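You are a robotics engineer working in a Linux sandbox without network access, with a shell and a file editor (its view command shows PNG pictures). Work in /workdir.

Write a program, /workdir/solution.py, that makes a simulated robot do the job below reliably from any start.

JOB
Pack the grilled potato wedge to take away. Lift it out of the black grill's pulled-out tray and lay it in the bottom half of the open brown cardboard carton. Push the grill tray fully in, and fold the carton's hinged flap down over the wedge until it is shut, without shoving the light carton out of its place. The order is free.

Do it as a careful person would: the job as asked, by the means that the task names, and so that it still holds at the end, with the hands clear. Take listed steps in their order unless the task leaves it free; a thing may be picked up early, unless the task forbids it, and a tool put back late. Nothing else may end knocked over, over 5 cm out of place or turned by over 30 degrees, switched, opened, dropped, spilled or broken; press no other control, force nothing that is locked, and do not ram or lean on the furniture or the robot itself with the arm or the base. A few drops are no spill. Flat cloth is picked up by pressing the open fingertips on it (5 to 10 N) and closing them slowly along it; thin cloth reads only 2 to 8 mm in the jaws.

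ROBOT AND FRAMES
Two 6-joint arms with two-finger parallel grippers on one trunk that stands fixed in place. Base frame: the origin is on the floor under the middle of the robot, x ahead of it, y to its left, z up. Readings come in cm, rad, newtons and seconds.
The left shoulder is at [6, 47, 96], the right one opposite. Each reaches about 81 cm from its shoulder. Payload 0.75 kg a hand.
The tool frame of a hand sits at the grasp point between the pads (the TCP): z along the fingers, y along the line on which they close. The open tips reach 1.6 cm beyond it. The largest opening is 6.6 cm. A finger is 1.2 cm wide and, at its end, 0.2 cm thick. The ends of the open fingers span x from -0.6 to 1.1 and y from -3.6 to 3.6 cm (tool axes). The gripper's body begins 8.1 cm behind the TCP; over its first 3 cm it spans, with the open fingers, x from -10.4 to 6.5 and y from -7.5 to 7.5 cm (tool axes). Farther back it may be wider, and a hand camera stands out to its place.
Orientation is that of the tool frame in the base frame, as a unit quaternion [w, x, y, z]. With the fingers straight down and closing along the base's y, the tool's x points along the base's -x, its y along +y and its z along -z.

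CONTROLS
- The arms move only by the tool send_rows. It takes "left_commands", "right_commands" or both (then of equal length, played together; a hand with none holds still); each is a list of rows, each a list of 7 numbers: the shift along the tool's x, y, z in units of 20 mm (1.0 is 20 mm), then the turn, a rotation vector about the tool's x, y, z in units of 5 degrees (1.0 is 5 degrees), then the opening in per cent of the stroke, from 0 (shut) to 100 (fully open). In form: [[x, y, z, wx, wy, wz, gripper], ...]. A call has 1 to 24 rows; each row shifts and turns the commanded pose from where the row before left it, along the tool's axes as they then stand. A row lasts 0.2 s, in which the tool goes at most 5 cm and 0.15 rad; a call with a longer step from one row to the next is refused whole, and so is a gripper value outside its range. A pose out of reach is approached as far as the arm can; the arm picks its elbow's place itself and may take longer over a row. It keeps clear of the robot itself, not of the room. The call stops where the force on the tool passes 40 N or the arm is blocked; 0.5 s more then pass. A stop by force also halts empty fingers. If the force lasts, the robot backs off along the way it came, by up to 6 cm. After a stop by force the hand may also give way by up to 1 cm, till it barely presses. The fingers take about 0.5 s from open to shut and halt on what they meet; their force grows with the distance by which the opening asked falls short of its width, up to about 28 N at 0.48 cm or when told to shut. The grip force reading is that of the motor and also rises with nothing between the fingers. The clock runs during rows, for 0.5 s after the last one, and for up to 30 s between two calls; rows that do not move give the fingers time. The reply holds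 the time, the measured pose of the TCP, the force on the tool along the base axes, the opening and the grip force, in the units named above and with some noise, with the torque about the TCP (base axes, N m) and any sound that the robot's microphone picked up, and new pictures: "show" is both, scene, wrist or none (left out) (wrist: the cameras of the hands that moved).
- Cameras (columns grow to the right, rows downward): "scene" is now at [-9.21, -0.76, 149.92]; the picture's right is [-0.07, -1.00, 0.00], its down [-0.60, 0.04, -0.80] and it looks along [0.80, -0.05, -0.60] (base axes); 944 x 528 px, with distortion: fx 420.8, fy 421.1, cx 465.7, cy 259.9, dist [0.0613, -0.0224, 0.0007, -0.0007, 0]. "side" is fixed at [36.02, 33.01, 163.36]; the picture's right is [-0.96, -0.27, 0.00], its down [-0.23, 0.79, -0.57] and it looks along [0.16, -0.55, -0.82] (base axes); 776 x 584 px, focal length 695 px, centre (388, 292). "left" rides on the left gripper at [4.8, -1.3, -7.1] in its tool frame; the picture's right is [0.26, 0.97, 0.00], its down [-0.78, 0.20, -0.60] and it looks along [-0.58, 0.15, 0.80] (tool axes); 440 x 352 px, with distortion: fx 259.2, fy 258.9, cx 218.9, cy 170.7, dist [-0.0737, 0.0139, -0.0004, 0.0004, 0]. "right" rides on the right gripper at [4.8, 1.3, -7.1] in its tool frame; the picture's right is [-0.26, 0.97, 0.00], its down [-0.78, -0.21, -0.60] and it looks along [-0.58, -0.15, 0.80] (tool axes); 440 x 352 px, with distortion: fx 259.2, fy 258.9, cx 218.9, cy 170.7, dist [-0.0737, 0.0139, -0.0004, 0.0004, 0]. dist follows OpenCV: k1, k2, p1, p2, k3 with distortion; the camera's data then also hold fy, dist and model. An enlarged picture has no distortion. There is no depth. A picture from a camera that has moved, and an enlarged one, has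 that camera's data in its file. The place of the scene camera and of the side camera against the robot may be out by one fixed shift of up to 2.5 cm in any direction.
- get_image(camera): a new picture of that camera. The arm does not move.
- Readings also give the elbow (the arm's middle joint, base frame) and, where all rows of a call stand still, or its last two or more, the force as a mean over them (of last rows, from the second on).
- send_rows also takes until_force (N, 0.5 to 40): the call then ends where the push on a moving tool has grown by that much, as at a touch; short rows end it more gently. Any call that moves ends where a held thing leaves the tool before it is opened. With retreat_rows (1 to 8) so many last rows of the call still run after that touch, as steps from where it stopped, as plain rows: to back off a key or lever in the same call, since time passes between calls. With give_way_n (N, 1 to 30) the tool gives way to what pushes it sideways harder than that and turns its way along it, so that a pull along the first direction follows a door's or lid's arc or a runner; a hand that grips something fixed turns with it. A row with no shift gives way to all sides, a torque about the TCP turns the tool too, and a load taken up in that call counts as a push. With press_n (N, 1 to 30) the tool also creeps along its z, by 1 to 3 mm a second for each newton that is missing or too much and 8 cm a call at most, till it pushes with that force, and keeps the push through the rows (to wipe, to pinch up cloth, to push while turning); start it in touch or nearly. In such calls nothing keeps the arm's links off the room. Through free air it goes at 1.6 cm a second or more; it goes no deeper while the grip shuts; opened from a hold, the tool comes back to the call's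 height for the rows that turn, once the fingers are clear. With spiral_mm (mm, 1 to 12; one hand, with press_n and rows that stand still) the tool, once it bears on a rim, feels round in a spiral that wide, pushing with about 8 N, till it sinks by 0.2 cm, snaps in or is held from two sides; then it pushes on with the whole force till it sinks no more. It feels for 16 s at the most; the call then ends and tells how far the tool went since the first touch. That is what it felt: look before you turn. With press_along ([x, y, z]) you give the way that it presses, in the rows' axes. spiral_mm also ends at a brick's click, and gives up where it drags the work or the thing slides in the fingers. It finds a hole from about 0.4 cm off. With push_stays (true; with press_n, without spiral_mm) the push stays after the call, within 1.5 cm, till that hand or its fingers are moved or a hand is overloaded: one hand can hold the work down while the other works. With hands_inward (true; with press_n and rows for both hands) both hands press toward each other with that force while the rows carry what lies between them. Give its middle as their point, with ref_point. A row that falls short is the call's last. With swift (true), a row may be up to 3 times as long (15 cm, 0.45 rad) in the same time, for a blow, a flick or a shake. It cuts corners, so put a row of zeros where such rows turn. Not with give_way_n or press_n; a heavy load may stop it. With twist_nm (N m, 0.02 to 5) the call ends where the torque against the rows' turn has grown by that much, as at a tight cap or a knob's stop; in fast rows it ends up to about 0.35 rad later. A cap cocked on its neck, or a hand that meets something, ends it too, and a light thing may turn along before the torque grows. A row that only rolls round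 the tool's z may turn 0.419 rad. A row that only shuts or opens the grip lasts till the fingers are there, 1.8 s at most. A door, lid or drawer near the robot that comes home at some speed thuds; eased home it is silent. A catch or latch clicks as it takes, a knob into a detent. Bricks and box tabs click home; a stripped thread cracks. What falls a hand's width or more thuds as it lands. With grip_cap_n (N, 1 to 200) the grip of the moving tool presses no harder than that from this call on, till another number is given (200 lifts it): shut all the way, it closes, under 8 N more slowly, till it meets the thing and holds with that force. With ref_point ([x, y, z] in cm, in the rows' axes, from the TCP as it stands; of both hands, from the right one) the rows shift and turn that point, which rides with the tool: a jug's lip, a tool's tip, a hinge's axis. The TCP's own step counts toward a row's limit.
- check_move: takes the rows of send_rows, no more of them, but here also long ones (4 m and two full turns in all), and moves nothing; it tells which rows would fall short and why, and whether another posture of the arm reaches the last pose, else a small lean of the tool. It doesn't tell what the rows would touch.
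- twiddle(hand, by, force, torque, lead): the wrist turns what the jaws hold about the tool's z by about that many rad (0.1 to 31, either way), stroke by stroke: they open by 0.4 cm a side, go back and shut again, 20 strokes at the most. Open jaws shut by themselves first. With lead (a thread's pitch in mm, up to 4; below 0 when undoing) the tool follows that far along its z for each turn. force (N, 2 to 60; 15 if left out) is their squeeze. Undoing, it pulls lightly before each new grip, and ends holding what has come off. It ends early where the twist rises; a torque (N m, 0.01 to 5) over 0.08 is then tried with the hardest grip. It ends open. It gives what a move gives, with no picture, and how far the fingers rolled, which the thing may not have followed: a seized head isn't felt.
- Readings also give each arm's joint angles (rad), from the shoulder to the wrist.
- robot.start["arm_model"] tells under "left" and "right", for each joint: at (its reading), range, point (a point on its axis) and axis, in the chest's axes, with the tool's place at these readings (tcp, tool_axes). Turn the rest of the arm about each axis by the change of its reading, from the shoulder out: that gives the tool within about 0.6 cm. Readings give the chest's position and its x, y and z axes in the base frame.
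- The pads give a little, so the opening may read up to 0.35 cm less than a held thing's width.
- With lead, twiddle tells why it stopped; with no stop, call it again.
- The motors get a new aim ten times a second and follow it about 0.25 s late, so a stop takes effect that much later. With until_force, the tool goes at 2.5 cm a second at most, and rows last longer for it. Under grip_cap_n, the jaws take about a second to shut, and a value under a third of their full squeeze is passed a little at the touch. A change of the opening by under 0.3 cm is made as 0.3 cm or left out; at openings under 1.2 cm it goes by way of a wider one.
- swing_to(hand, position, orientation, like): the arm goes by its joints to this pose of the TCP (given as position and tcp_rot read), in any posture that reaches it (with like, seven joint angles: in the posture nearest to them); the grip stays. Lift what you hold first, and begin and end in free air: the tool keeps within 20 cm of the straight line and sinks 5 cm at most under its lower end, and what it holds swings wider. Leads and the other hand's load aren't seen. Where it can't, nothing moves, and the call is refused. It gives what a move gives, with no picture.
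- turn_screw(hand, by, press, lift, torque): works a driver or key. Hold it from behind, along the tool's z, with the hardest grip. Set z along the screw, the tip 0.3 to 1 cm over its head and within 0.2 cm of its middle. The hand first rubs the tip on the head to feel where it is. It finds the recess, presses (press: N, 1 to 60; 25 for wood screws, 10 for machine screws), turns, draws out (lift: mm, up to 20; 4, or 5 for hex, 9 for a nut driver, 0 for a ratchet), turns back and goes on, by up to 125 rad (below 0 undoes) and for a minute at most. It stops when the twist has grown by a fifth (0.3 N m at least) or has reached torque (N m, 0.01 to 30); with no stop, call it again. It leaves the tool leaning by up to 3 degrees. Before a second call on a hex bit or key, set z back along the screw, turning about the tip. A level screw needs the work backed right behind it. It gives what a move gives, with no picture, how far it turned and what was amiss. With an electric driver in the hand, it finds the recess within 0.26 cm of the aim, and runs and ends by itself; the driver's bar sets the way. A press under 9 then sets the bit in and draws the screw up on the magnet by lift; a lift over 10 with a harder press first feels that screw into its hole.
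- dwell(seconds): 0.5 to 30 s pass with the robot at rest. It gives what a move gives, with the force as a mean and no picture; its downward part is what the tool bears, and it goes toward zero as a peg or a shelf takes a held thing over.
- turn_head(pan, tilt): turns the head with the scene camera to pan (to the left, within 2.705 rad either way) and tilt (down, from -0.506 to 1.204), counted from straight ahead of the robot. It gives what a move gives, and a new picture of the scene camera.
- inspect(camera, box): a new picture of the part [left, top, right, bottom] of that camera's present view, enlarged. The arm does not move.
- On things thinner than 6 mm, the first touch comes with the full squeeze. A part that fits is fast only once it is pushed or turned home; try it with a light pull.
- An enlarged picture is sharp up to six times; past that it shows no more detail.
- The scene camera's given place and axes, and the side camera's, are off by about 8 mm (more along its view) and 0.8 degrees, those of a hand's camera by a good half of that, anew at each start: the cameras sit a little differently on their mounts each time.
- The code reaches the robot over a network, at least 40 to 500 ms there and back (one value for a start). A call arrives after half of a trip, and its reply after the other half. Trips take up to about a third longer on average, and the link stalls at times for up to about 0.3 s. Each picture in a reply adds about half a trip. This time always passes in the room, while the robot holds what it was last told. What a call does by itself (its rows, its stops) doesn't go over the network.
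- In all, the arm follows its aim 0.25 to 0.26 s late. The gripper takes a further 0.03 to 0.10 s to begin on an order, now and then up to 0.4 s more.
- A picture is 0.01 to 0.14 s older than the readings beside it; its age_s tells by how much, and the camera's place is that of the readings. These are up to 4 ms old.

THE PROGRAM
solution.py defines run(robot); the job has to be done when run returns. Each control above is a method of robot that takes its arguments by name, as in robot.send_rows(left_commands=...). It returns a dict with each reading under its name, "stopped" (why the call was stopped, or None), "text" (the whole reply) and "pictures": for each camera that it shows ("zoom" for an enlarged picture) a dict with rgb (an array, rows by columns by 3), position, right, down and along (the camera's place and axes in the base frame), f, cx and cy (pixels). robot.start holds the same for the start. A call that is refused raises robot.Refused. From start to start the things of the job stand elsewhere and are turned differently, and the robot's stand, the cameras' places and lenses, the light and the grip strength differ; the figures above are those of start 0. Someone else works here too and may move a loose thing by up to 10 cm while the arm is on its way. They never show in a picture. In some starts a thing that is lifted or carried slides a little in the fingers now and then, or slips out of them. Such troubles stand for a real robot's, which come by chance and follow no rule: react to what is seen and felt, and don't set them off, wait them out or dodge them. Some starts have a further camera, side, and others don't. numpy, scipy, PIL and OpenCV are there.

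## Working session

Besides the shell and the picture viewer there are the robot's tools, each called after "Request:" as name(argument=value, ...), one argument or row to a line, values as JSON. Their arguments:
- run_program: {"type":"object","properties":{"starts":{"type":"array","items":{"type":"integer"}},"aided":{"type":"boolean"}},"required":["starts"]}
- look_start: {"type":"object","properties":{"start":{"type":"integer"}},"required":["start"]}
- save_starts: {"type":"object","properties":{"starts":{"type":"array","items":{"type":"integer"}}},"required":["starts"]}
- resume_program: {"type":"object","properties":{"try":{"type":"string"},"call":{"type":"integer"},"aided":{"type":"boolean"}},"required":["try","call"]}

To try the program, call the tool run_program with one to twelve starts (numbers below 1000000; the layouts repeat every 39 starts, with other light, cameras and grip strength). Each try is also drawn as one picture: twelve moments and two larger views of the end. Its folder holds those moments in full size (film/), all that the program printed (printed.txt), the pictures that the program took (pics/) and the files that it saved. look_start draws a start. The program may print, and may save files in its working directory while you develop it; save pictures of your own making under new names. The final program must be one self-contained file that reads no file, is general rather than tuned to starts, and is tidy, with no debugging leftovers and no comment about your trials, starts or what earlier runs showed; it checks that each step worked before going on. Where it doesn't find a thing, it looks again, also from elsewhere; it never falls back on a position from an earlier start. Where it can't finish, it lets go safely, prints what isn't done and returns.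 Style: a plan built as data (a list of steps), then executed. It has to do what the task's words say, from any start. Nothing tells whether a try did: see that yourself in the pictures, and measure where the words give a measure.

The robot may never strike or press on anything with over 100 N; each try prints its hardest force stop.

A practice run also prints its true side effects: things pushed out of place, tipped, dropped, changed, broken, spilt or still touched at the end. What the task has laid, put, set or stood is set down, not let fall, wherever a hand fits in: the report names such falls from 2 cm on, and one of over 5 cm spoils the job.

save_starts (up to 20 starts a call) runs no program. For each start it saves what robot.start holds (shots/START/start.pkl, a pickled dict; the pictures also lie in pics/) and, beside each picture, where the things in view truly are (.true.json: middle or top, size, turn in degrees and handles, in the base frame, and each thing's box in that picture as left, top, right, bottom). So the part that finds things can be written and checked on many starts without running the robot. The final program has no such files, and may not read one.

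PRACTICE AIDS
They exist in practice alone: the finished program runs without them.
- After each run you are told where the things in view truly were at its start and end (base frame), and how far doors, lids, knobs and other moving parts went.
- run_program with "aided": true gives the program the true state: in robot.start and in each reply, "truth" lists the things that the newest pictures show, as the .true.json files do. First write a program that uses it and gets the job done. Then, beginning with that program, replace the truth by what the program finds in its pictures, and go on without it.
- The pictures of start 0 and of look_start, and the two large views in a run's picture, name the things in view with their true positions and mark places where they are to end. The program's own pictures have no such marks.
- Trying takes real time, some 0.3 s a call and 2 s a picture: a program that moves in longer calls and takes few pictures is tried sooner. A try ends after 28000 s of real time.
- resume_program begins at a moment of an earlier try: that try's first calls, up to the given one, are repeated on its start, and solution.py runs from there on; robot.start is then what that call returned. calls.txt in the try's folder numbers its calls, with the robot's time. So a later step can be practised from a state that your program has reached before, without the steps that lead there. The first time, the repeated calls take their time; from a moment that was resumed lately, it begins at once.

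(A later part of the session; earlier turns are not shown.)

```bash
cd /workdir; ls; wc -l src/*.py; cat src/a_base.py
```

```text
dev
pics
runs
shots
solution.py
src
src_v20
src_v24
src_v28
src_v30
src_v31
src_v32
src_v33
src_v34
src_v35
src_v36
start0
  250 src/a_base.py
  381 src/b_vision.py
  298 src/c_arm.py
  305 src/d_plan.py
  216 src/e_job.py
  351 src/f_run.py
 1801 total
"""Pack a potato wedge: lay it in the carton, push the grill tray in, fold the flap shut.

Lengths are in cm and angles in rad. The world is the base frame as the scene camera sees it; each
arm learns how its own readings differ from that. A hand pose is six numbers: the place of the TCP,
the yaw of the tool's -x, and the lean of the fingers (a horizontal vector as long as the angle).
"""
import itertools
from dataclasses import dataclass, replace
from typing import Callable

import cv2
import numpy as np
from scipy.interpolate import BSpline
from scipy.ndimage import map_coordinates
from scipy.optimize import least_squares
from scipy.spatial.transform import Rotation

X, Y, Z = np.eye(3)
FINGERS_DOWN = np.diag([-1.0, 1.0, -1.0])


class Setback(Exception):
    """A step did not go as planned; the message says what was seen or felt."""


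# ---------------------------------------------------------------------------------------- geometry

def turn(vector):
    """Rotation matrices from rotation vectors."""
    vector = np.asarray(vector, float)
    return Rotation.from_rotvec(vector.reshape(-1, 3)).as_matrix().reshape(vector.shape + (3,))


def about(axis, angle):
    return turn(np.asarray(angle, float)[..., None] * axis)


def wrap(angle):
    return (angle + np.pi) % (2 * np.pi) - np.pi


def heading(yaw):
    return np.stack([np.cos(yaw), np.sin(yaw), np.zeros_like(yaw)], -1)


def bearing(vector):
    return np.arctan2(vector[..., 1], vector[..., 0])


def length(vector):
    return np.linalg.norm(vector, axis=-1)


def choices(*options):
    """Every combination of the options, as one array for each of them."""
    return np.array(list(itertools.product(*options)), float).T


def frames(poses):
    """The tool's axes, as columns, for hand poses."""
    lean = np.stack([poses[..., 5], -poses[..., 4], np.zeros_like(poses[..., 4])], -1)
    return turn(lean) @ about(Z, poses[..., 3]) @ FINGERS_DOWN


def pose_of(place, frame):
    fingers = frame[:, 2]
    across = max(length(fingers[:2]), 1e-9)
    lean = fingers[:2] / across * np.arctan2(across, -fingers[2])
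    upright = turn([lean[1], -lean[0], 0]).T @ frame
    return np.r_[place, bearing(-upright[:, 0]), lean]


def poses_at(place, yaw, pitch, roll, point):
    """Poses that put a point of the tool at a place; pitch leans along the yaw, roll across it."""
    lean = pitch[:, None] * heading(yaw) + roll[:, None] * heading(yaw + np.pi / 2)
    poses = np.c_[np.broadcast_to(place, lean.shape), yaw, lean[:, :2]]
    poses[:, :3] -= (frames(poses) @ point[..., None])[..., 0]
    return poses


def shifted(poses, by):
    by = np.asarray(by, float)
    return poses + np.concatenate([by, np.zeros_like(by)], -1)


def between(start, end, step, swing=0.1):
    """Poses from just after start up to end, at most step and swing apart."""
    gap = end - start
    count = int(max(length(gap[:3]) / step, length(gap[3:]) / swing)) + 1
    return start + np.arange(1, count + 1)[:, None] / count * gap


@dataclass(frozen=True)
class Box:
    """Something to keep the hand away from. The fingers may touch it where their radius is under touch."""
    centre: np.ndarray
    axes: np.ndarray
    half: np.ndarray
    margin: float
    touch: float = 0.0

    @classmethod
    def spanning(cls, origin, axes, low, high, margin, touch=0.0):
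        low, high = np.array(low, float), np.array(high, float)
        return cls(origin + axes @ (low + high) / 2, axes, np.abs(high - low) / 2, margin, touch)

    def distance(self, points):
        excess = np.abs((points - self.centre) @ self.axes) - self.half
        return length(np.maximum(excess, 0)) + np.minimum(excess.max(-1), 0)


# -------------------------------------------------------------------------------------- the things

@dataclass(frozen=True)
class Carton:
    """A clamshell of two tapered halves. Yaw points from the hinge to the front wall."""
    base: np.ndarray
    yaw: float
    flap: float

    FLOOR, RIM, HEIGHT, CORNER = 5.5, 6.5, 3.6, 0.7
    HINGE, FLAP_MIDDLE, FLAP_TOP, FLAP_DEPTH = 6.62, 6.7, 5.65, 3.45
    TAB_HALF, TAB_START, TAB_END = 1.85, 12.9, 14.4
    THICKNESS = 0.25

    @property
    def axes(self):
        return about(Z, self.yaw)

    @property
    def hinge(self):
        return self.base + self.axes @ [-self.HINGE, 0, self.HEIGHT]

    @property
    def flap_axes(self):
        """Columns: away from the hinge, along the hinge, out of the flap's top."""
        return self.axes @ about(Y, -self.flap)

    @property
    def middle(self):
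        return (self.base + self.hinge + self.flap_axes @ [self.FLAP_MIDDLE, 0, self.FLAP_DEPTH]) / 2

    @classmethod
    def rounded_square(cls, half, height):
        arc = heading(np.linspace(0, np.pi / 2, 4)) * cls.CORNER + [half - cls.CORNER, half - cls.CORNER, height]
        return np.concatenate([arc * [a, b, 1] for a in (1, -1) for b in (1, -1)])

    def hulls(self):
        """Corner points of the bottom half, the flap and its tab."""
        bottom = np.r_[self.rounded_square(self.FLOOR, 0), self.rounded_square(self.RIM, self.HEIGHT)]
        flap = np.r_[self.rounded_square(self.RIM, 0), self.rounded_square(self.FLAP_TOP, self.FLAP_DEPTH)]
        tab = choices((self.TAB_START, self.TAB_END), (-self.TAB_HALF, self.TAB_HALF), (0.1, 0.25)).T
        hinge, flap_axes = self.hinge, self.flap_axes
        return [self.base + bottom @ self.axes.T,
                hinge + (flap + self.FLAP_MIDDLE * X) @ flap_axes.T,
                hinge + tab @ flap_axes.T]

    @classmethod
    def walls(cls, origin, axes, lower, upper, height, margin):
        slant = np.arctan2(upper - lower, height)
        half = np.array([0.1, max(lower, upper) - 0.3, np.hypot(upper - lower, height) / 2])
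        sides = [axes @ about(Z, quarter * np.pi / 2) for quarter in range(4)]
        return [Box(origin + side @ [(lower + upper) / 2, 0, height / 2], side @ about(Y, slant), half, margin)
                for side in sides]

    def bottom_boxes(self, margin=1.8):
        return self.walls(self.base, self.axes, self.FLOOR, self.RIM, self.HEIGHT, margin)

    def flap_boxes(self, margin=2.2):
        """The flap's top, its tab and its four walls."""
        axes, top = self.flap_axes, self.FLAP_TOP
        centre = self.hinge + axes[:, 0] * self.FLAP_MIDDLE
        return [Box.spanning(centre, axes, (-top, -top, self.FLAP_DEPTH - 0.2), (top, top, self.FLAP_DEPTH), margin),
                Box.spanning(self.hinge, axes, (self.TAB_START, -self.TAB_HALF, 0),
                             (self.TAB_END, self.TAB_HALF, 0.3), margin),
                *self.walls(centre, axes, self.RIM, top, self.FLAP_DEPTH, margin)]

    def boxes(self):
        return self.bottom_boxes() + self.flap_boxes()

    def gap(self, points):
        """How far points on the worktop lie from the carton's foot."""
        return length(np.maximum(np.abs((points - self.base) @ self.axes)[..., :2] - self.FLOOR, 0))

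    def adjusted(self, change):
        return Carton(self.base + change[:3], self.yaw + change[3], self.flap + change[4])

    def differs(self, other):
        """How far, roughly, any part lies from the same part of the other."""
        return max(length(a - b).max() for a, b in zip(self.hulls(), other.hulls()))


@dataclass(frozen=True)
class Grill:
    """Front is the foot of the middle of its front face, yaw points inward, out is the tray's travel."""
    front: np.ndarray
    yaw: float
    out: float = 0.0

    HALF_WIDTH, DEPTH, HEIGHT, SLOT, TABLE_EDGE = 19.8, 24.7, 9.2, 6.2, 20.0
    RUNNER = (0.1, 17.55, 5.0)
    TRAY_HALF, TRAY_FLOOR, TRAY_RIM, TRAY_WALL, TRAY_LIP = 18.0, 2.0, 3.4, 1.7, 2.8

    @property
    def axes(self):
        return about(Z, self.yaw)

    def local(self, point):
        return (point - self.front) @ self.axes

    def at(self, inward, left, up):
        return self.front + self.axes @ [inward, left, up]

    def box(self, low, high, margin, touch=0.0):
        return Box.spanning(self.front, self.axes, low, high, margin, touch)

    def body_boxes(self):
        """The housing round its slot, and the waffle iron and the round pail in a row with it."""
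        wide, half = self.HALF_WIDTH, self.TRAY_HALF
        return [self.box((0, -wide, self.SLOT), (self.DEPTH, wide, self.HEIGHT), 1.8),
                self.box((0, half, 0), (self.DEPTH, wide, self.HEIGHT), 1.5),
                self.box((0, -half, 0), (self.DEPTH, -wide, self.HEIGHT), 1.5),
                self.box((1, wide, 0), (self.DEPTH, wide + 21, self.HEIGHT), 1.5),
                *[Box(self.at(20.5, 50.4, 11), about(Z, sixth * np.pi / 3), np.array([9.3, 5.4, 11]), 2.0)
                  for sixth in range(3)]]

    def tray_boxes(self):
        half, wall, rim = self.TRAY_HALF, -self.out - self.TRAY_WALL, self.TRAY_RIM
        return [self.box((wall, -half, 0), (5, half, self.TRAY_FLOOR), 1.5, touch=1.0),
                self.box((wall, half - 0.4, 0), (0, half + 0.2, rim), 0.8),
                self.box((wall, 0.4 - half, 0), (0, -half - 0.2, rim), 0.8),
                self.box((-self.out - self.TRAY_LIP, -half, 0), (wall + 0.4, half, rim), 0.8)]

    def in_tray(self, point):
        inward, left, _ = self.local(point)
        return -self.out - self.TRAY_WALL < inward < 4 and abs(left) < self.TRAY_HALF


@dataclass(frozen=True)
class Wedge:
    """Foot is the point on its support under its middle; seen is how much of its length showed.

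    Close tells that a look from just above it has already corrected a look from afar.
    """
    foot: np.ndarray
    yaw: float
    seen: float
    close: bool = False

    LENGTH, HALF_WIDTH, HALF_HEIGHT = 6.8, 0.85, 0.6
```

```bash
cd /workdir; cat src/e_job.py
```

```text
# ------------------------------------------------------------------------- what the robot knows

WORKTOP_AIM = np.array([42.0, -12.0, 80.0])
HEAD_SWEEP = ((0, 0), (0.35, -0.1), (-0.35, -0.1), (0, -0.3))
BENCH_FRONT, BENCH_TOP = 17.5, -12.7
FLAP_OPEN, FLAP_AJAR = np.radians([85, 110, 135]), np.radians([0, 25, 55])


class Job:
    """The robot, and the things as they were last seen."""

    def __init__(self, robot):
        self.robot = robot
        self.arms = [Arm(robot, "right"), Arm(robot, "left")]
        self.scene = Picture(robot.start["pictures"]["scene"])
        self.carton = self.grill = self.table = self.wedge = self.correction = None
        self.carrier, self.hold, self.taken_at = self.arms[0], None, None
        self.pinches = self.slides = self.misses = 0
        self.mirages = []
        self.fumbled = self.laid = self.packed = self.tray_home = self.flap_home = False

    @property
    def top(self):
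        """A height for the TCP that clears everything on the worktop."""
        return self.table + 27

    def fixtures(self):
        bench = self.arms[0].shoulder * [0, 0, 1] + self.arms[0].offset * [1, 1, 0]
        return [Box.spanning(self.table * Z, np.eye(3), (0, -100, -10), (100, 100, 0), 1.5, touch=1.0),
                Box.spanning(bench, np.eye(3), (-40, -62, BENCH_TOP - 5), (BENCH_FRONT, 62, BENCH_TOP), 2.0),
                *self.grill.body_boxes()]

    def obstacles(self):
        return self.fixtures() + self.grill.tray_boxes() + self.carton.boxes()

    def travel(self, arm, pose):
        """Takes one empty hand to a pose, with the other out of its way."""
        for other in self.arms:
            if other is not arm:
                self.park(other)
        arm.travel(pose, self.obstacles(), self.top)

    def carry(self, pose):
        """Takes the held wedge, low and smoothly, to over a pose."""
        arm, boxes = self.carrier, self.fixtures() + self.grill.tray_boxes()
        path = plan_carry(arm, pose, self.hold.load, self.carton, self.grill, boxes)
        arm.follow(eased([arm.pose, path[0]], 1.5))
        arm.follow(eased(path, 2.6))

    def set_down(self, pose):
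        """Lowers the held wedge till it rests, near this pose, and lets go of it."""
        arm, above = self.carrier, shifted(pose, 1.2 * Z)
        arm.follow(eased([arm.pose, above], 1.5))
        arm.settle(above, 0.5)
        if arm.feel(above, -Z, 0.3, 3) is None:
            raise Setback("the wedge did not come to rest")
        arm.grip(RELEASE_OPENING)
        arm.glide(shifted(arm.pose, 2 * Z))

    def park(self, arm):
        """Takes a hand out of the way: with the wedge, to over where that was taken from."""
        if arm.holding:
            self.carry(self.taken_at)
        elif self.grill is None and not arm.parked:
            arm.follow(between(arm.pose, arm.rest_pose, 3))
        elif not arm.parked:
            arm.travel(arm.rest_pose, self.obstacles(), self.top)

    def back_off(self, arm, distance=8):
        """Takes a hand up and away from what it was working at, by the way with most room."""
        ways = [Z + share * away for share in (0, 0.5, 1.5) for away in (-arm.frame[:, 2], -self.grill.axes[:, 0])]
        ends = [arm.drawn_in(shifted(arm.pose, way * distance / length(way)), FULL_REACH - 1) for way in ways]
        paths = [between(arm.pose, end, 1.5) for end in ends]
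        arm.follow(min(paths, key=lambda path: (arm.crowding(path, arm.width, self.obstacles()) ** 2).sum()))

    def seen(self, data):
        picture = Picture(data)
        for arm in self.arms:
            picture.hide(arm.shadows(1.5 if arm.aligned else 4))
        return picture

    def aim_head(self, pan, tilt):
        sight = WORKTOP_AIM - self.scene.origin
        reply = self.robot.turn_head(pan=float(bearing(sight) + pan),
                                     tilt=float(min(np.arctan2(-sight[2], length(sight[:2])) + tilt, 1.2)))
        self.scene = self.seen(reply["pictures"]["scene"])

    def look(self, centre, half_width):
        """An enlarged picture of the scene camera round a point."""
        size = np.array(self.scene.hidden.shape[::-1])
        half = size * min(half_width * self.scene.scale(centre) / size[0], 0.5)
        middle = np.clip(self.scene.project(centre), half, size - half)
        box = [int(edge) for edge in (*(middle - half), *(middle + half))]
        return self.seen(self.robot.inspect(camera="scene", box=box)["pictures"]["zoom"])

    def carton_stays(self):
        """Looks whether the carton still stands as last seen, and keeps what it sees if so.

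        The angle of a flap that an arm partly hides can't be told, and is left as it was.
        """
        picture = self.look(self.carton.middle, 30)
        flap = picture.cover(self.carton.hulls()[1:])
        swing = 1e-4 if (flap & picture.hidden).sum() > 0.03 * flap.sum() else 0.2
        fit = fit_carton(picture, self.carton, np.zeros(8), [1, 1, 0.1, 0.1, swing] + [1e-4] * 3, picture.origin)
        stays = fit.overlap > 0.8 and fit.carton.differs(self.carton) < 1.2
        if stays and fit.good:
            self.carton = fit.carton
        return stays

    def find_carton(self):
        """Finds the carton anew. At first it is open, and its foot gives the height of the worktop."""
        first = self.grill is None
        table, spread = (WORKTOP_AIM[2], 3) if first else (self.table, 0.1)
        for sweep in HEAD_SWEEP:
            self.aim_head(*sweep)
            for pixels in map(pixels_of, patches(self.scene.tan > TAN)[:3]):
                middle = self.scene.cast(pixels.mean(0), table + 5)
                if len(pixels) < 50 * self.scene.scale(middle) ** 2 or length(middle - WORKTOP_AIM) > 55:
                    continue
                picture = self.look(middle, 30)
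                fit = max((search_carton(picture, middle - 5 * Z, flaps, spread)
                           for flaps in ([FLAP_OPEN] if first else [FLAP_OPEN, FLAP_AJAR])), key=lambda fit: fit.merit)
                if fit.good:
                    self.carton, self.table = fit.carton, fit.carton.base[2] if first else table
                    return
            for arm in self.arms:
                self.park(arm)
        raise Setback("the carton is not to be seen")

    def update_carton(self):
        """Returns whether the carton has moved, having found it again if so."""
        moved = not self.carton_stays()
        if moved:
            self.find_carton()
        return moved

    def find_grill(self):
        for sweep in HEAD_SWEEP:
            self.aim_head(*sweep)
            rough, _ = locate_grill(self.scene, self.table)
            picture = self.look(rough.at(0, 0, 4), 42)
            grill, quality = locate_grill(picture, self.table, rough)
            out, clearness = tray_travel(picture, grill)
            if quality > 0.45 and clearness > 0.08:
                self.grill = replace(grill, out=out)
                return
        raise Setback("the grill and its tray are not to be seen")

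    def wedge_in(self, picture, passed_over=()):
        """The loose wedge in a picture, if there is one apart from the places to pass over."""
        return next((wedge for wedge in loose_wedges(picture, self.carton, self.grill)
                     if all(length(wedge.foot - place) > 2.5 for place in passed_over)), None)

    def seen_again(self, picture):
        """The wedge as a closer picture shows it. If it isn't there, far views of that place are no longer trusted."""
        for wedge in loose_wedges(picture, self.carton, self.grill):
            if length(wedge.foot - self.wedge.foot) < 4:
                return wedge
        self.mirages.append(self.wedge.foot)
        raise Setback("the wedge is no longer where it was seen")

    def look_from_above(self, arm, place, distance):
        self.travel(arm, plan_view(arm, place, distance, self.obstacles(), self.carton.boxes()))
        if arm.opening != STROKE:
            arm.grip(STROKE)
        return arm.look()

    def look_in_carton(self):
        """Looks whether the wedge lies in the carton; a fainter mark will do once it was felt to rest there."""
        self.update_carton()
        for distance in (24, 29):
            mark = floor_mark(self.look_from_above(self.carrier, self.carton.base, distance), self.carton)
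            self.packed = mark > (0.018 if self.laid else 0.032)
            if self.packed:
                break
        return self.packed

    def find_wedge(self):
        """Looks from where the cameras are, then from above; None if the wedge has got into the carton."""
        places = [self.grill.at(-9, left, Grill.TRAY_FLOOR) for left in (0, 22, -10, 45)]
        pictures = [self.carrier.look()] + [self.look(place, 36) for place in places[:2]]
        sightings = filter(None, [self.wedge_in(picture, self.mirages) for picture in pictures])
        wedge = max(sightings, key=lambda wedge: min(wedge.seen, 5.5), default=None)
        if self.pinches and not (wedge and self.grill.in_tray(wedge.foot)) and self.look_in_carton():
            return None
        if wedge:
            return wedge
        round_carton = self.carton.base + 9 * heading(self.carton.yaw + np.arange(4) * np.pi / 2)
        for place in [self.wedge.foot] * bool(self.wedge) + places + list(round_carton):
            arm = min(self.arms, key=lambda arm: length(arm.shoulder - place) + 20 * (not arm.aligned))
            self.align(arm)
            wedge = (self.wedge_in(self.look_from_above(arm, place, 30))
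                     or self.wedge_in(self.look(place, 36), self.mirages))
            if wedge:
                return wedge
        raise Setback("the wedge is not to be seen")

    def align(self, arm):
        """Learns where the hand truly is and how it is turned, from its view of the carton."""
        for distance in (33, 38, 29, 35):
            if arm.aligned:
                return
            arm.grip(STROKE)
            self.travel(arm, plan_view(arm, self.carton.middle, distance, self.obstacles()))
            if self.update_carton():
                continue
            fit = sight_carton(arm.look(), self.carton, arm.place, 1.5 if self.arms[0].aligned else 2.5)
            error = self.carton.base - fit.carton.base
            if fit.good and length(arm.offset + error) < 6.5 and length(fit.twist) < 0.25:
                arm.calibrate(arm.place + error, turn(fit.twist) @ arm.frame)
                for other in self.arms:
                    other.offset = other.offset if other.aligned else arm.offset
        if not arm.aligned:
            raise Setback(f"the {arm.side} hand's camera does not show the carton where the scene camera does")
```

```bash
cd /workdir; cat src/f_run.py
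```

```text
# --------------------------------------------------------------------------------------- the steps

def clear_view(job):
    """Opens and parks both hands, and lets each camera find its place from the fingers."""
    for arm in job.arms:
        arm.grip(STROKE)
        job.park(arm)
        offset, quality = finger_offset(arm.view(), arm.width / 2)
        if quality > 0.5:
            arm.mount = arm.mount + offset


def hands_clear(job):
    return all(arm.parked for arm in job.arms)


def survey(job):
    job.find_carton()
    job.find_grill()
    job.align(job.arms[0])


def surveyed(job):
    return job.arms[0].aligned


def approach(job, arm, pinch):
    """Comes down over the wedge, looking on the way; returns the pinch as the last look corrects it."""
    for distance in (11, 5.5, 2.8):
        if distance > 10:
            arm.grip(STROKE)
            job.travel(arm, pinch.backed(arm, distance))
        else:
            arm.glide(pinch.backed(arm, distance))
        seen = job.seen_again(arm.look())
        along = heading(seen.yaw)
        slack = max(Wedge.LENGTH - seen.seen - 0.3, 0) / 2
        error = seen.foot - job.wedge.foot
        error -= along * np.clip(error @ along, -slack, slack)
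        swing = wrap(seen.yaw - job.wedge.yaw)
        turned_round = abs(swing) > np.pi / 2 and distance > 10 and not job.wedge.close
        if length(error) > 2 or abs(wrap(2 * swing)) > 0.6 or turned_round:
            if not job.wedge.close:
                job.correction, job.fumbled = replace(seen, close=True), False
            raise Setback("the wedge lies otherwise than it first seemed")
        job.wedge = replace(job.wedge, foot=job.wedge.foot + error)
        pinch = replace(pinch, pose=shifted(pinch.pose, error))
        if arm.opening != PINCH_OPENING:
            arm.grip(PINCH_OPENING)
    return pinch


def touch_down(job, arm, pose):
    """Stands the fingertips on what the wedge lies on; returns how much lower than the pose that is."""
    arm.glide(shifted(pose, 1.5 * Z))
    depth = arm.feel(pose, -Z, -0.8, 3)
    if depth is None or depth < -0.9 - 0.3 * job.misses:
        job.misses += 1
        raise Setback("the fingertips did not come to rest beside the wedge")
    return depth


def take_hold(job, arm, pinch, hold, most_crowding):
    """Stands the fingertips round the wedge, which also tells their true height, and closes them gently."""
    job.fumbled = True
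    if pinch.crowding > most_crowding:
        raise Setback("there is no room for the fingers round the wedge")
    job.align(arm)
    job.carrier, job.hold = arm, hold
    depth = touch_down(job, arm, approach(job, arm, pinch).pose)
    arm.grip(0, GRIP_FORCE)
    if not arm.holding:
        raise Setback("the fingers closed without the wedge")
    arm.offset = arm.offset + np.clip(depth, -0.8, 0.4) * Z
    job.taken_at, job.fumbled = arm.pose, False


def best_arm(job, plan):
    """The right arm with its plan, unless that is poor and the left arm's is clearly better."""
    right, left = job.arms
    first = plan(right)
    second = plan(left) if first[0].cost > 6 else first
    return (left, *second) if second[0].cost < first[0].cost - 3 else (right, *first)


def slide_wedge(job):
    """Catches the wedge wherever the fingers fit and slides it to where it can be gripped well; the tray may follow."""
    job.slides, in_tray = job.slides + 1, job.grill.in_tray(job.wedge.foot)
    arm, catch, hold = best_arm(job, lambda arm: plan_catch(arm, job.wedge, job.carton, job.obstacles()))
    take_hold(job, arm, catch, hold, 1.3 if in_tray else 0.9)
    end = shifted(arm.pose, plan_slide(arm, job.wedge, hold, job.grill, job.obstacles()) + 0.1 * Z)
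    arm.follow(between(arm.pose, end, 0.6), learn=False)
    arm.grip(PINCH_OPENING)
    job.back_off(arm)
    if in_tray:
        job.park(arm)
        job.find_grill()


def cornered(job):
    """Whether the wedge lies or leans close by the carton, and the last try to take it has failed."""
    return job.fumbled and job.carton.gap(job.wedge.foot) < 6.5 and not job.grill.in_tray(job.wedge.foot)


def sweep_wedge(job):
    """Sweeps the wedge away from the carton's wall with the shut fingers."""
    job.fumbled = False
    arm, start, shifts = best_arm(job, lambda arm: plan_sweep(arm, job.wedge, job.carton, job.grill, job.obstacles()))
    if start.crowding > 0.95 or start.cost > 60:
        raise Setback("there is no room for the fingers between the wedge and the carton")
    job.align(arm)
    job.carrier = arm
    arm.grip(0, SHUT_FORCE)
    job.travel(arm, start.backed(arm, 7))
    depth = touch_down(job, arm, start.pose)
    arm.follow(eased(shifted(start.pose, shifts + (0.1 - depth) * Z), 0.6), learn=False)
    job.back_off(arm)
    job.update_carton()


def make_room(job):
    """Finds the wedge. If the fingers have no room round it, moves it, or first the tray if it lies beside that."""
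    job.update_carton()
    job.wedge, job.correction = job.correction or job.find_wedge(), None
    if not (has_room(job) or job.grill.in_tray(job.wedge.foot) or job.tray_home) and tray_free(job):
        push_tray(job)
        job.wedge = job.find_wedge()
    if not has_room(job):
        (sweep_wedge if cornered(job) else slide_wedge)(job)
        job.wedge = job.find_wedge()


def has_room(job):
    """Whether a good pinch is within reach, if one is needed; less will do after a slide than after a miss."""
    if job.packed or cornered(job):
        return job.packed
    grasp = best_arm(job, lambda arm: plan_grasp(arm, job.wedge, job.carton, job.obstacles(), job.pinches, {}))[1]
    return grasp.crowding < 1 and grasp.cost < max(3 + 3 * job.slides - job.misses, 2)


def pick_up_wedge(job):
    boxes = job.obstacles()

    def plan(arm):
        holds = {(side, pitch): Hold(pitch, -side * PINCH_ROLLS[0]) for side in (1, -1) for pitch in PITCHES}
        later = {key: min(plan_laying(arm, job.carton, boxes, hold, (-0.3, -0.15, 0, 0.15, 0.3)).cost, 30)
                 for key, hold in holds.items()}
        return plan_grasp(arm, job.wedge, job.carton, boxes, job.pinches, later)

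    arm, grasp, hold = best_arm(job, plan)
    take_hold(job, arm, grasp, hold, 1.0)
    job.pinches, job.laid = job.pinches + 1, False
    rise = np.array([0.1, 0.2, 0.35, 0.55, 0.8, 1.1, 1.4, 1.7, 1.95, 2.1])[:, None] * grasp.back / grasp.back[2]
    arm.follow(shifted(arm.pose, rise))


def wedge_held(job):
    job.carrier.rest(1)
    return job.carrier.holding


def lay_wedge(job):
    arm = job.carrier
    job.update_carton()
    laying = plan_laying(arm, job.carton, job.obstacles(), job.hold, np.arange(-4, 5) * 0.1, arm.pose[3])
    if laying.crowding > 1:
        raise Setback("there is no room for the hand in the carton")
    job.carry(laying.pose)
    if not job.carton_stays():
        raise Setback("the carton is no longer where it was seen")
    job.set_down(laying.pose)
    job.laid = True
    arm.glide(laying.backed(arm, 9))


def wedge_in_carton(job):
    return job.look_in_carton()


def wedge_loose(job):
    return not job.packed


def tray_free(job):
    """Whether the tray can slide in without catching the flap, which may overhang its rim."""
    return min(box.distance(job.carton.hulls()[1]).min() for box in job.grill.tray_boxes()) > 2


def push_tray(job):
    arm, grill = job.arms[0], job.grill
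    start, end = plan_push(arm, grill, job.fixtures() + job.carton.boxes())
    arm.grip(0, SHUT_FORCE)
    job.travel(arm, shifted(start, 6 * Z))
    arm.glide(start)
    arm.follow(between(start, end, 0.8), learn=False)
    depth = arm.feel(end, grill.axes[:, 0], 0.5, 6, halts=2, lag=0.3)
    job.tray_home = depth is not None and depth > 0.5
    job.grill = replace(grill, out=0.0)
    arm.glide(shifted(end, 2 * Z))
    job.park(arm)


def tray_in(job):
    job.find_grill()
    return job.tray_home and job.grill.out < 1.5


def tray_out(job):
    return not tray_in(job)


def fold_stroke(job):
    """Folds the flap till about shut, or part of the way where that is easier; returns the arm and its last pose."""
    job.update_carton()
    boxes = job.fixtures() + job.grill.tray_boxes()
    finals = (0.0, 1.1) if job.carton.flap > 1.4 else (0.0,)
    options = [(*plan_folding(arm, job.carton, boxes, final), final, arm) for arm in job.arms for final in finals]
    cost, stroke, final, arm = min(options, key=lambda option: option[0] + 2 * option[2] + (not option[3].aligned))
    if not arm.aligned:
        job.align(arm)
        return fold_stroke(job)
    if cost > 25:
        raise Setback("neither hand can get behind the flap")
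    arm.grip(0, SHUT_FORCE)
    job.travel(arm, stroke[0])
    if not job.carton_stays():
        raise Setback("the carton is no longer where it was seen")
    swing = stroke[1:] if final else stroke[1:-2]
    for part in np.array_split(swing, len(swing) // 12 + 1):
        arm.follow(part)
    job.carton = replace(job.carton, flap=final)
    return arm, stroke[-1]


def fold_flap(job):
    """Folds the flap down and presses it lightly till it lies on the rim."""
    arm, end = fold_stroke(job)
    if job.carton.flap:
        job.back_off(arm, 4)
        arm, end = fold_stroke(job)
    depth = arm.feel(end, -Z, -1.0, 3.5, halts=2, lag=0.45)
    job.flap_home = depth is not None and depth > -1.0
    arm.glide(shifted(arm.pose, 3 * Z))
    job.park(arm)


def flap_shut(job):
    job.update_carton()
    return job.flap_home and job.carton.flap < 0.12


def free_hands(job):
    """Lifts any empty hand that is still down among the things."""
    for arm in job.arms:
        if job.grill is not None and not arm.holding and arm.tip[2] < job.table + 9:
            job.back_off(arm)


def hands_free(job):
    return job.grill is None or all(arm.holding or arm.tip[2] > job.table + 4 for arm in job.arms)


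def let_go(job):
    """Puts a wedge that is still held back where it was taken from, and parks both hands."""
    if job.carrier.holding:
        job.carry(job.taken_at)
        job.set_down(job.taken_at)
    free_hands(job)
    for arm in job.arms:
        job.park(arm)


# ---------------------------------------------------------------------------------------- the plan

@dataclass(frozen=True)
class Step:
    """Act does the step and check tells whether it worked; a step that is not due is left out."""
    name: str
    act: Callable
    check: Callable
    tries: int
    due: Callable = lambda job: True


SEARCH = Step("find the wedge and make room round it", make_room, has_room, 14, due=wedge_loose)
PLAN = [
    Step("clear the view", clear_view, hands_clear, 3),
    Step("find the carton and the grill", survey, surveyed, 3),
    SEARCH,
    Step("lift the wedge out", pick_up_wedge, wedge_held, 30, due=wedge_loose),
    Step("lay the wedge in the carton", lay_wedge, wedge_in_carton, 12, due=wedge_loose),
    Step("push the tray in", push_tray, tray_in, 3, due=tray_free),
    Step("fold the flap shut", fold_flap, flap_shut, 4),
    Step("push the tray in", push_tray, tray_in, 3, due=tray_out),
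]
RECOVER = Step("free the hands", free_hands, hands_free, 2)
FINISH = Step("let go and take the hands clear", let_go, hands_clear, 3)


def attempt(job, step):
    """Runs a step and its check once if it is due, and returns whether all is well."""
    try:
        if step.due(job):
            step.act(job)
            if not step.check(job):
                raise Setback("its check failed")
    except (Setback, job.robot.Refused, ValueError) as trouble:
        print(f"{step.name}: {trouble}")
        return False
    return True


def insist(job, step):
    return any(attempt(job, step) for _ in range(step.tries))


def execute(job, plan):
    """Works through the plan and returns the names of the steps that are left undone.

    A lost wedge sends it back to the search, and nothing is shut before the wedge is packed.
    """
    index, failures, undone = 0, [0] * len(plan), set()
    while index < len(plan):
        step = plan[index]
        if attempt(job, step):
            undone.discard(step.name)
            index += 1
            continue
        undone.add(step.name)
        failures[index] += 1
        insist(job, RECOVER)
        if failures[index] == step.tries:
            if not job.packed:
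                break
            index += 1
        elif step.due is wedge_loose and not job.carrier.holding:
            index = plan.index(SEARCH)
    return undone | {step.name for step in plan[index:]}


def run(robot):
    job = Job(robot)
    undone = execute(job, PLAN)
    if not insist(job, FINISH):
        undone.add(FINISH.name)
    if undone:
        print("Not done: " + "; ".join(sorted(undone)))
    else:
        print("Done: the wedge is in the carton, the tray is in and the flap is shut.")
```

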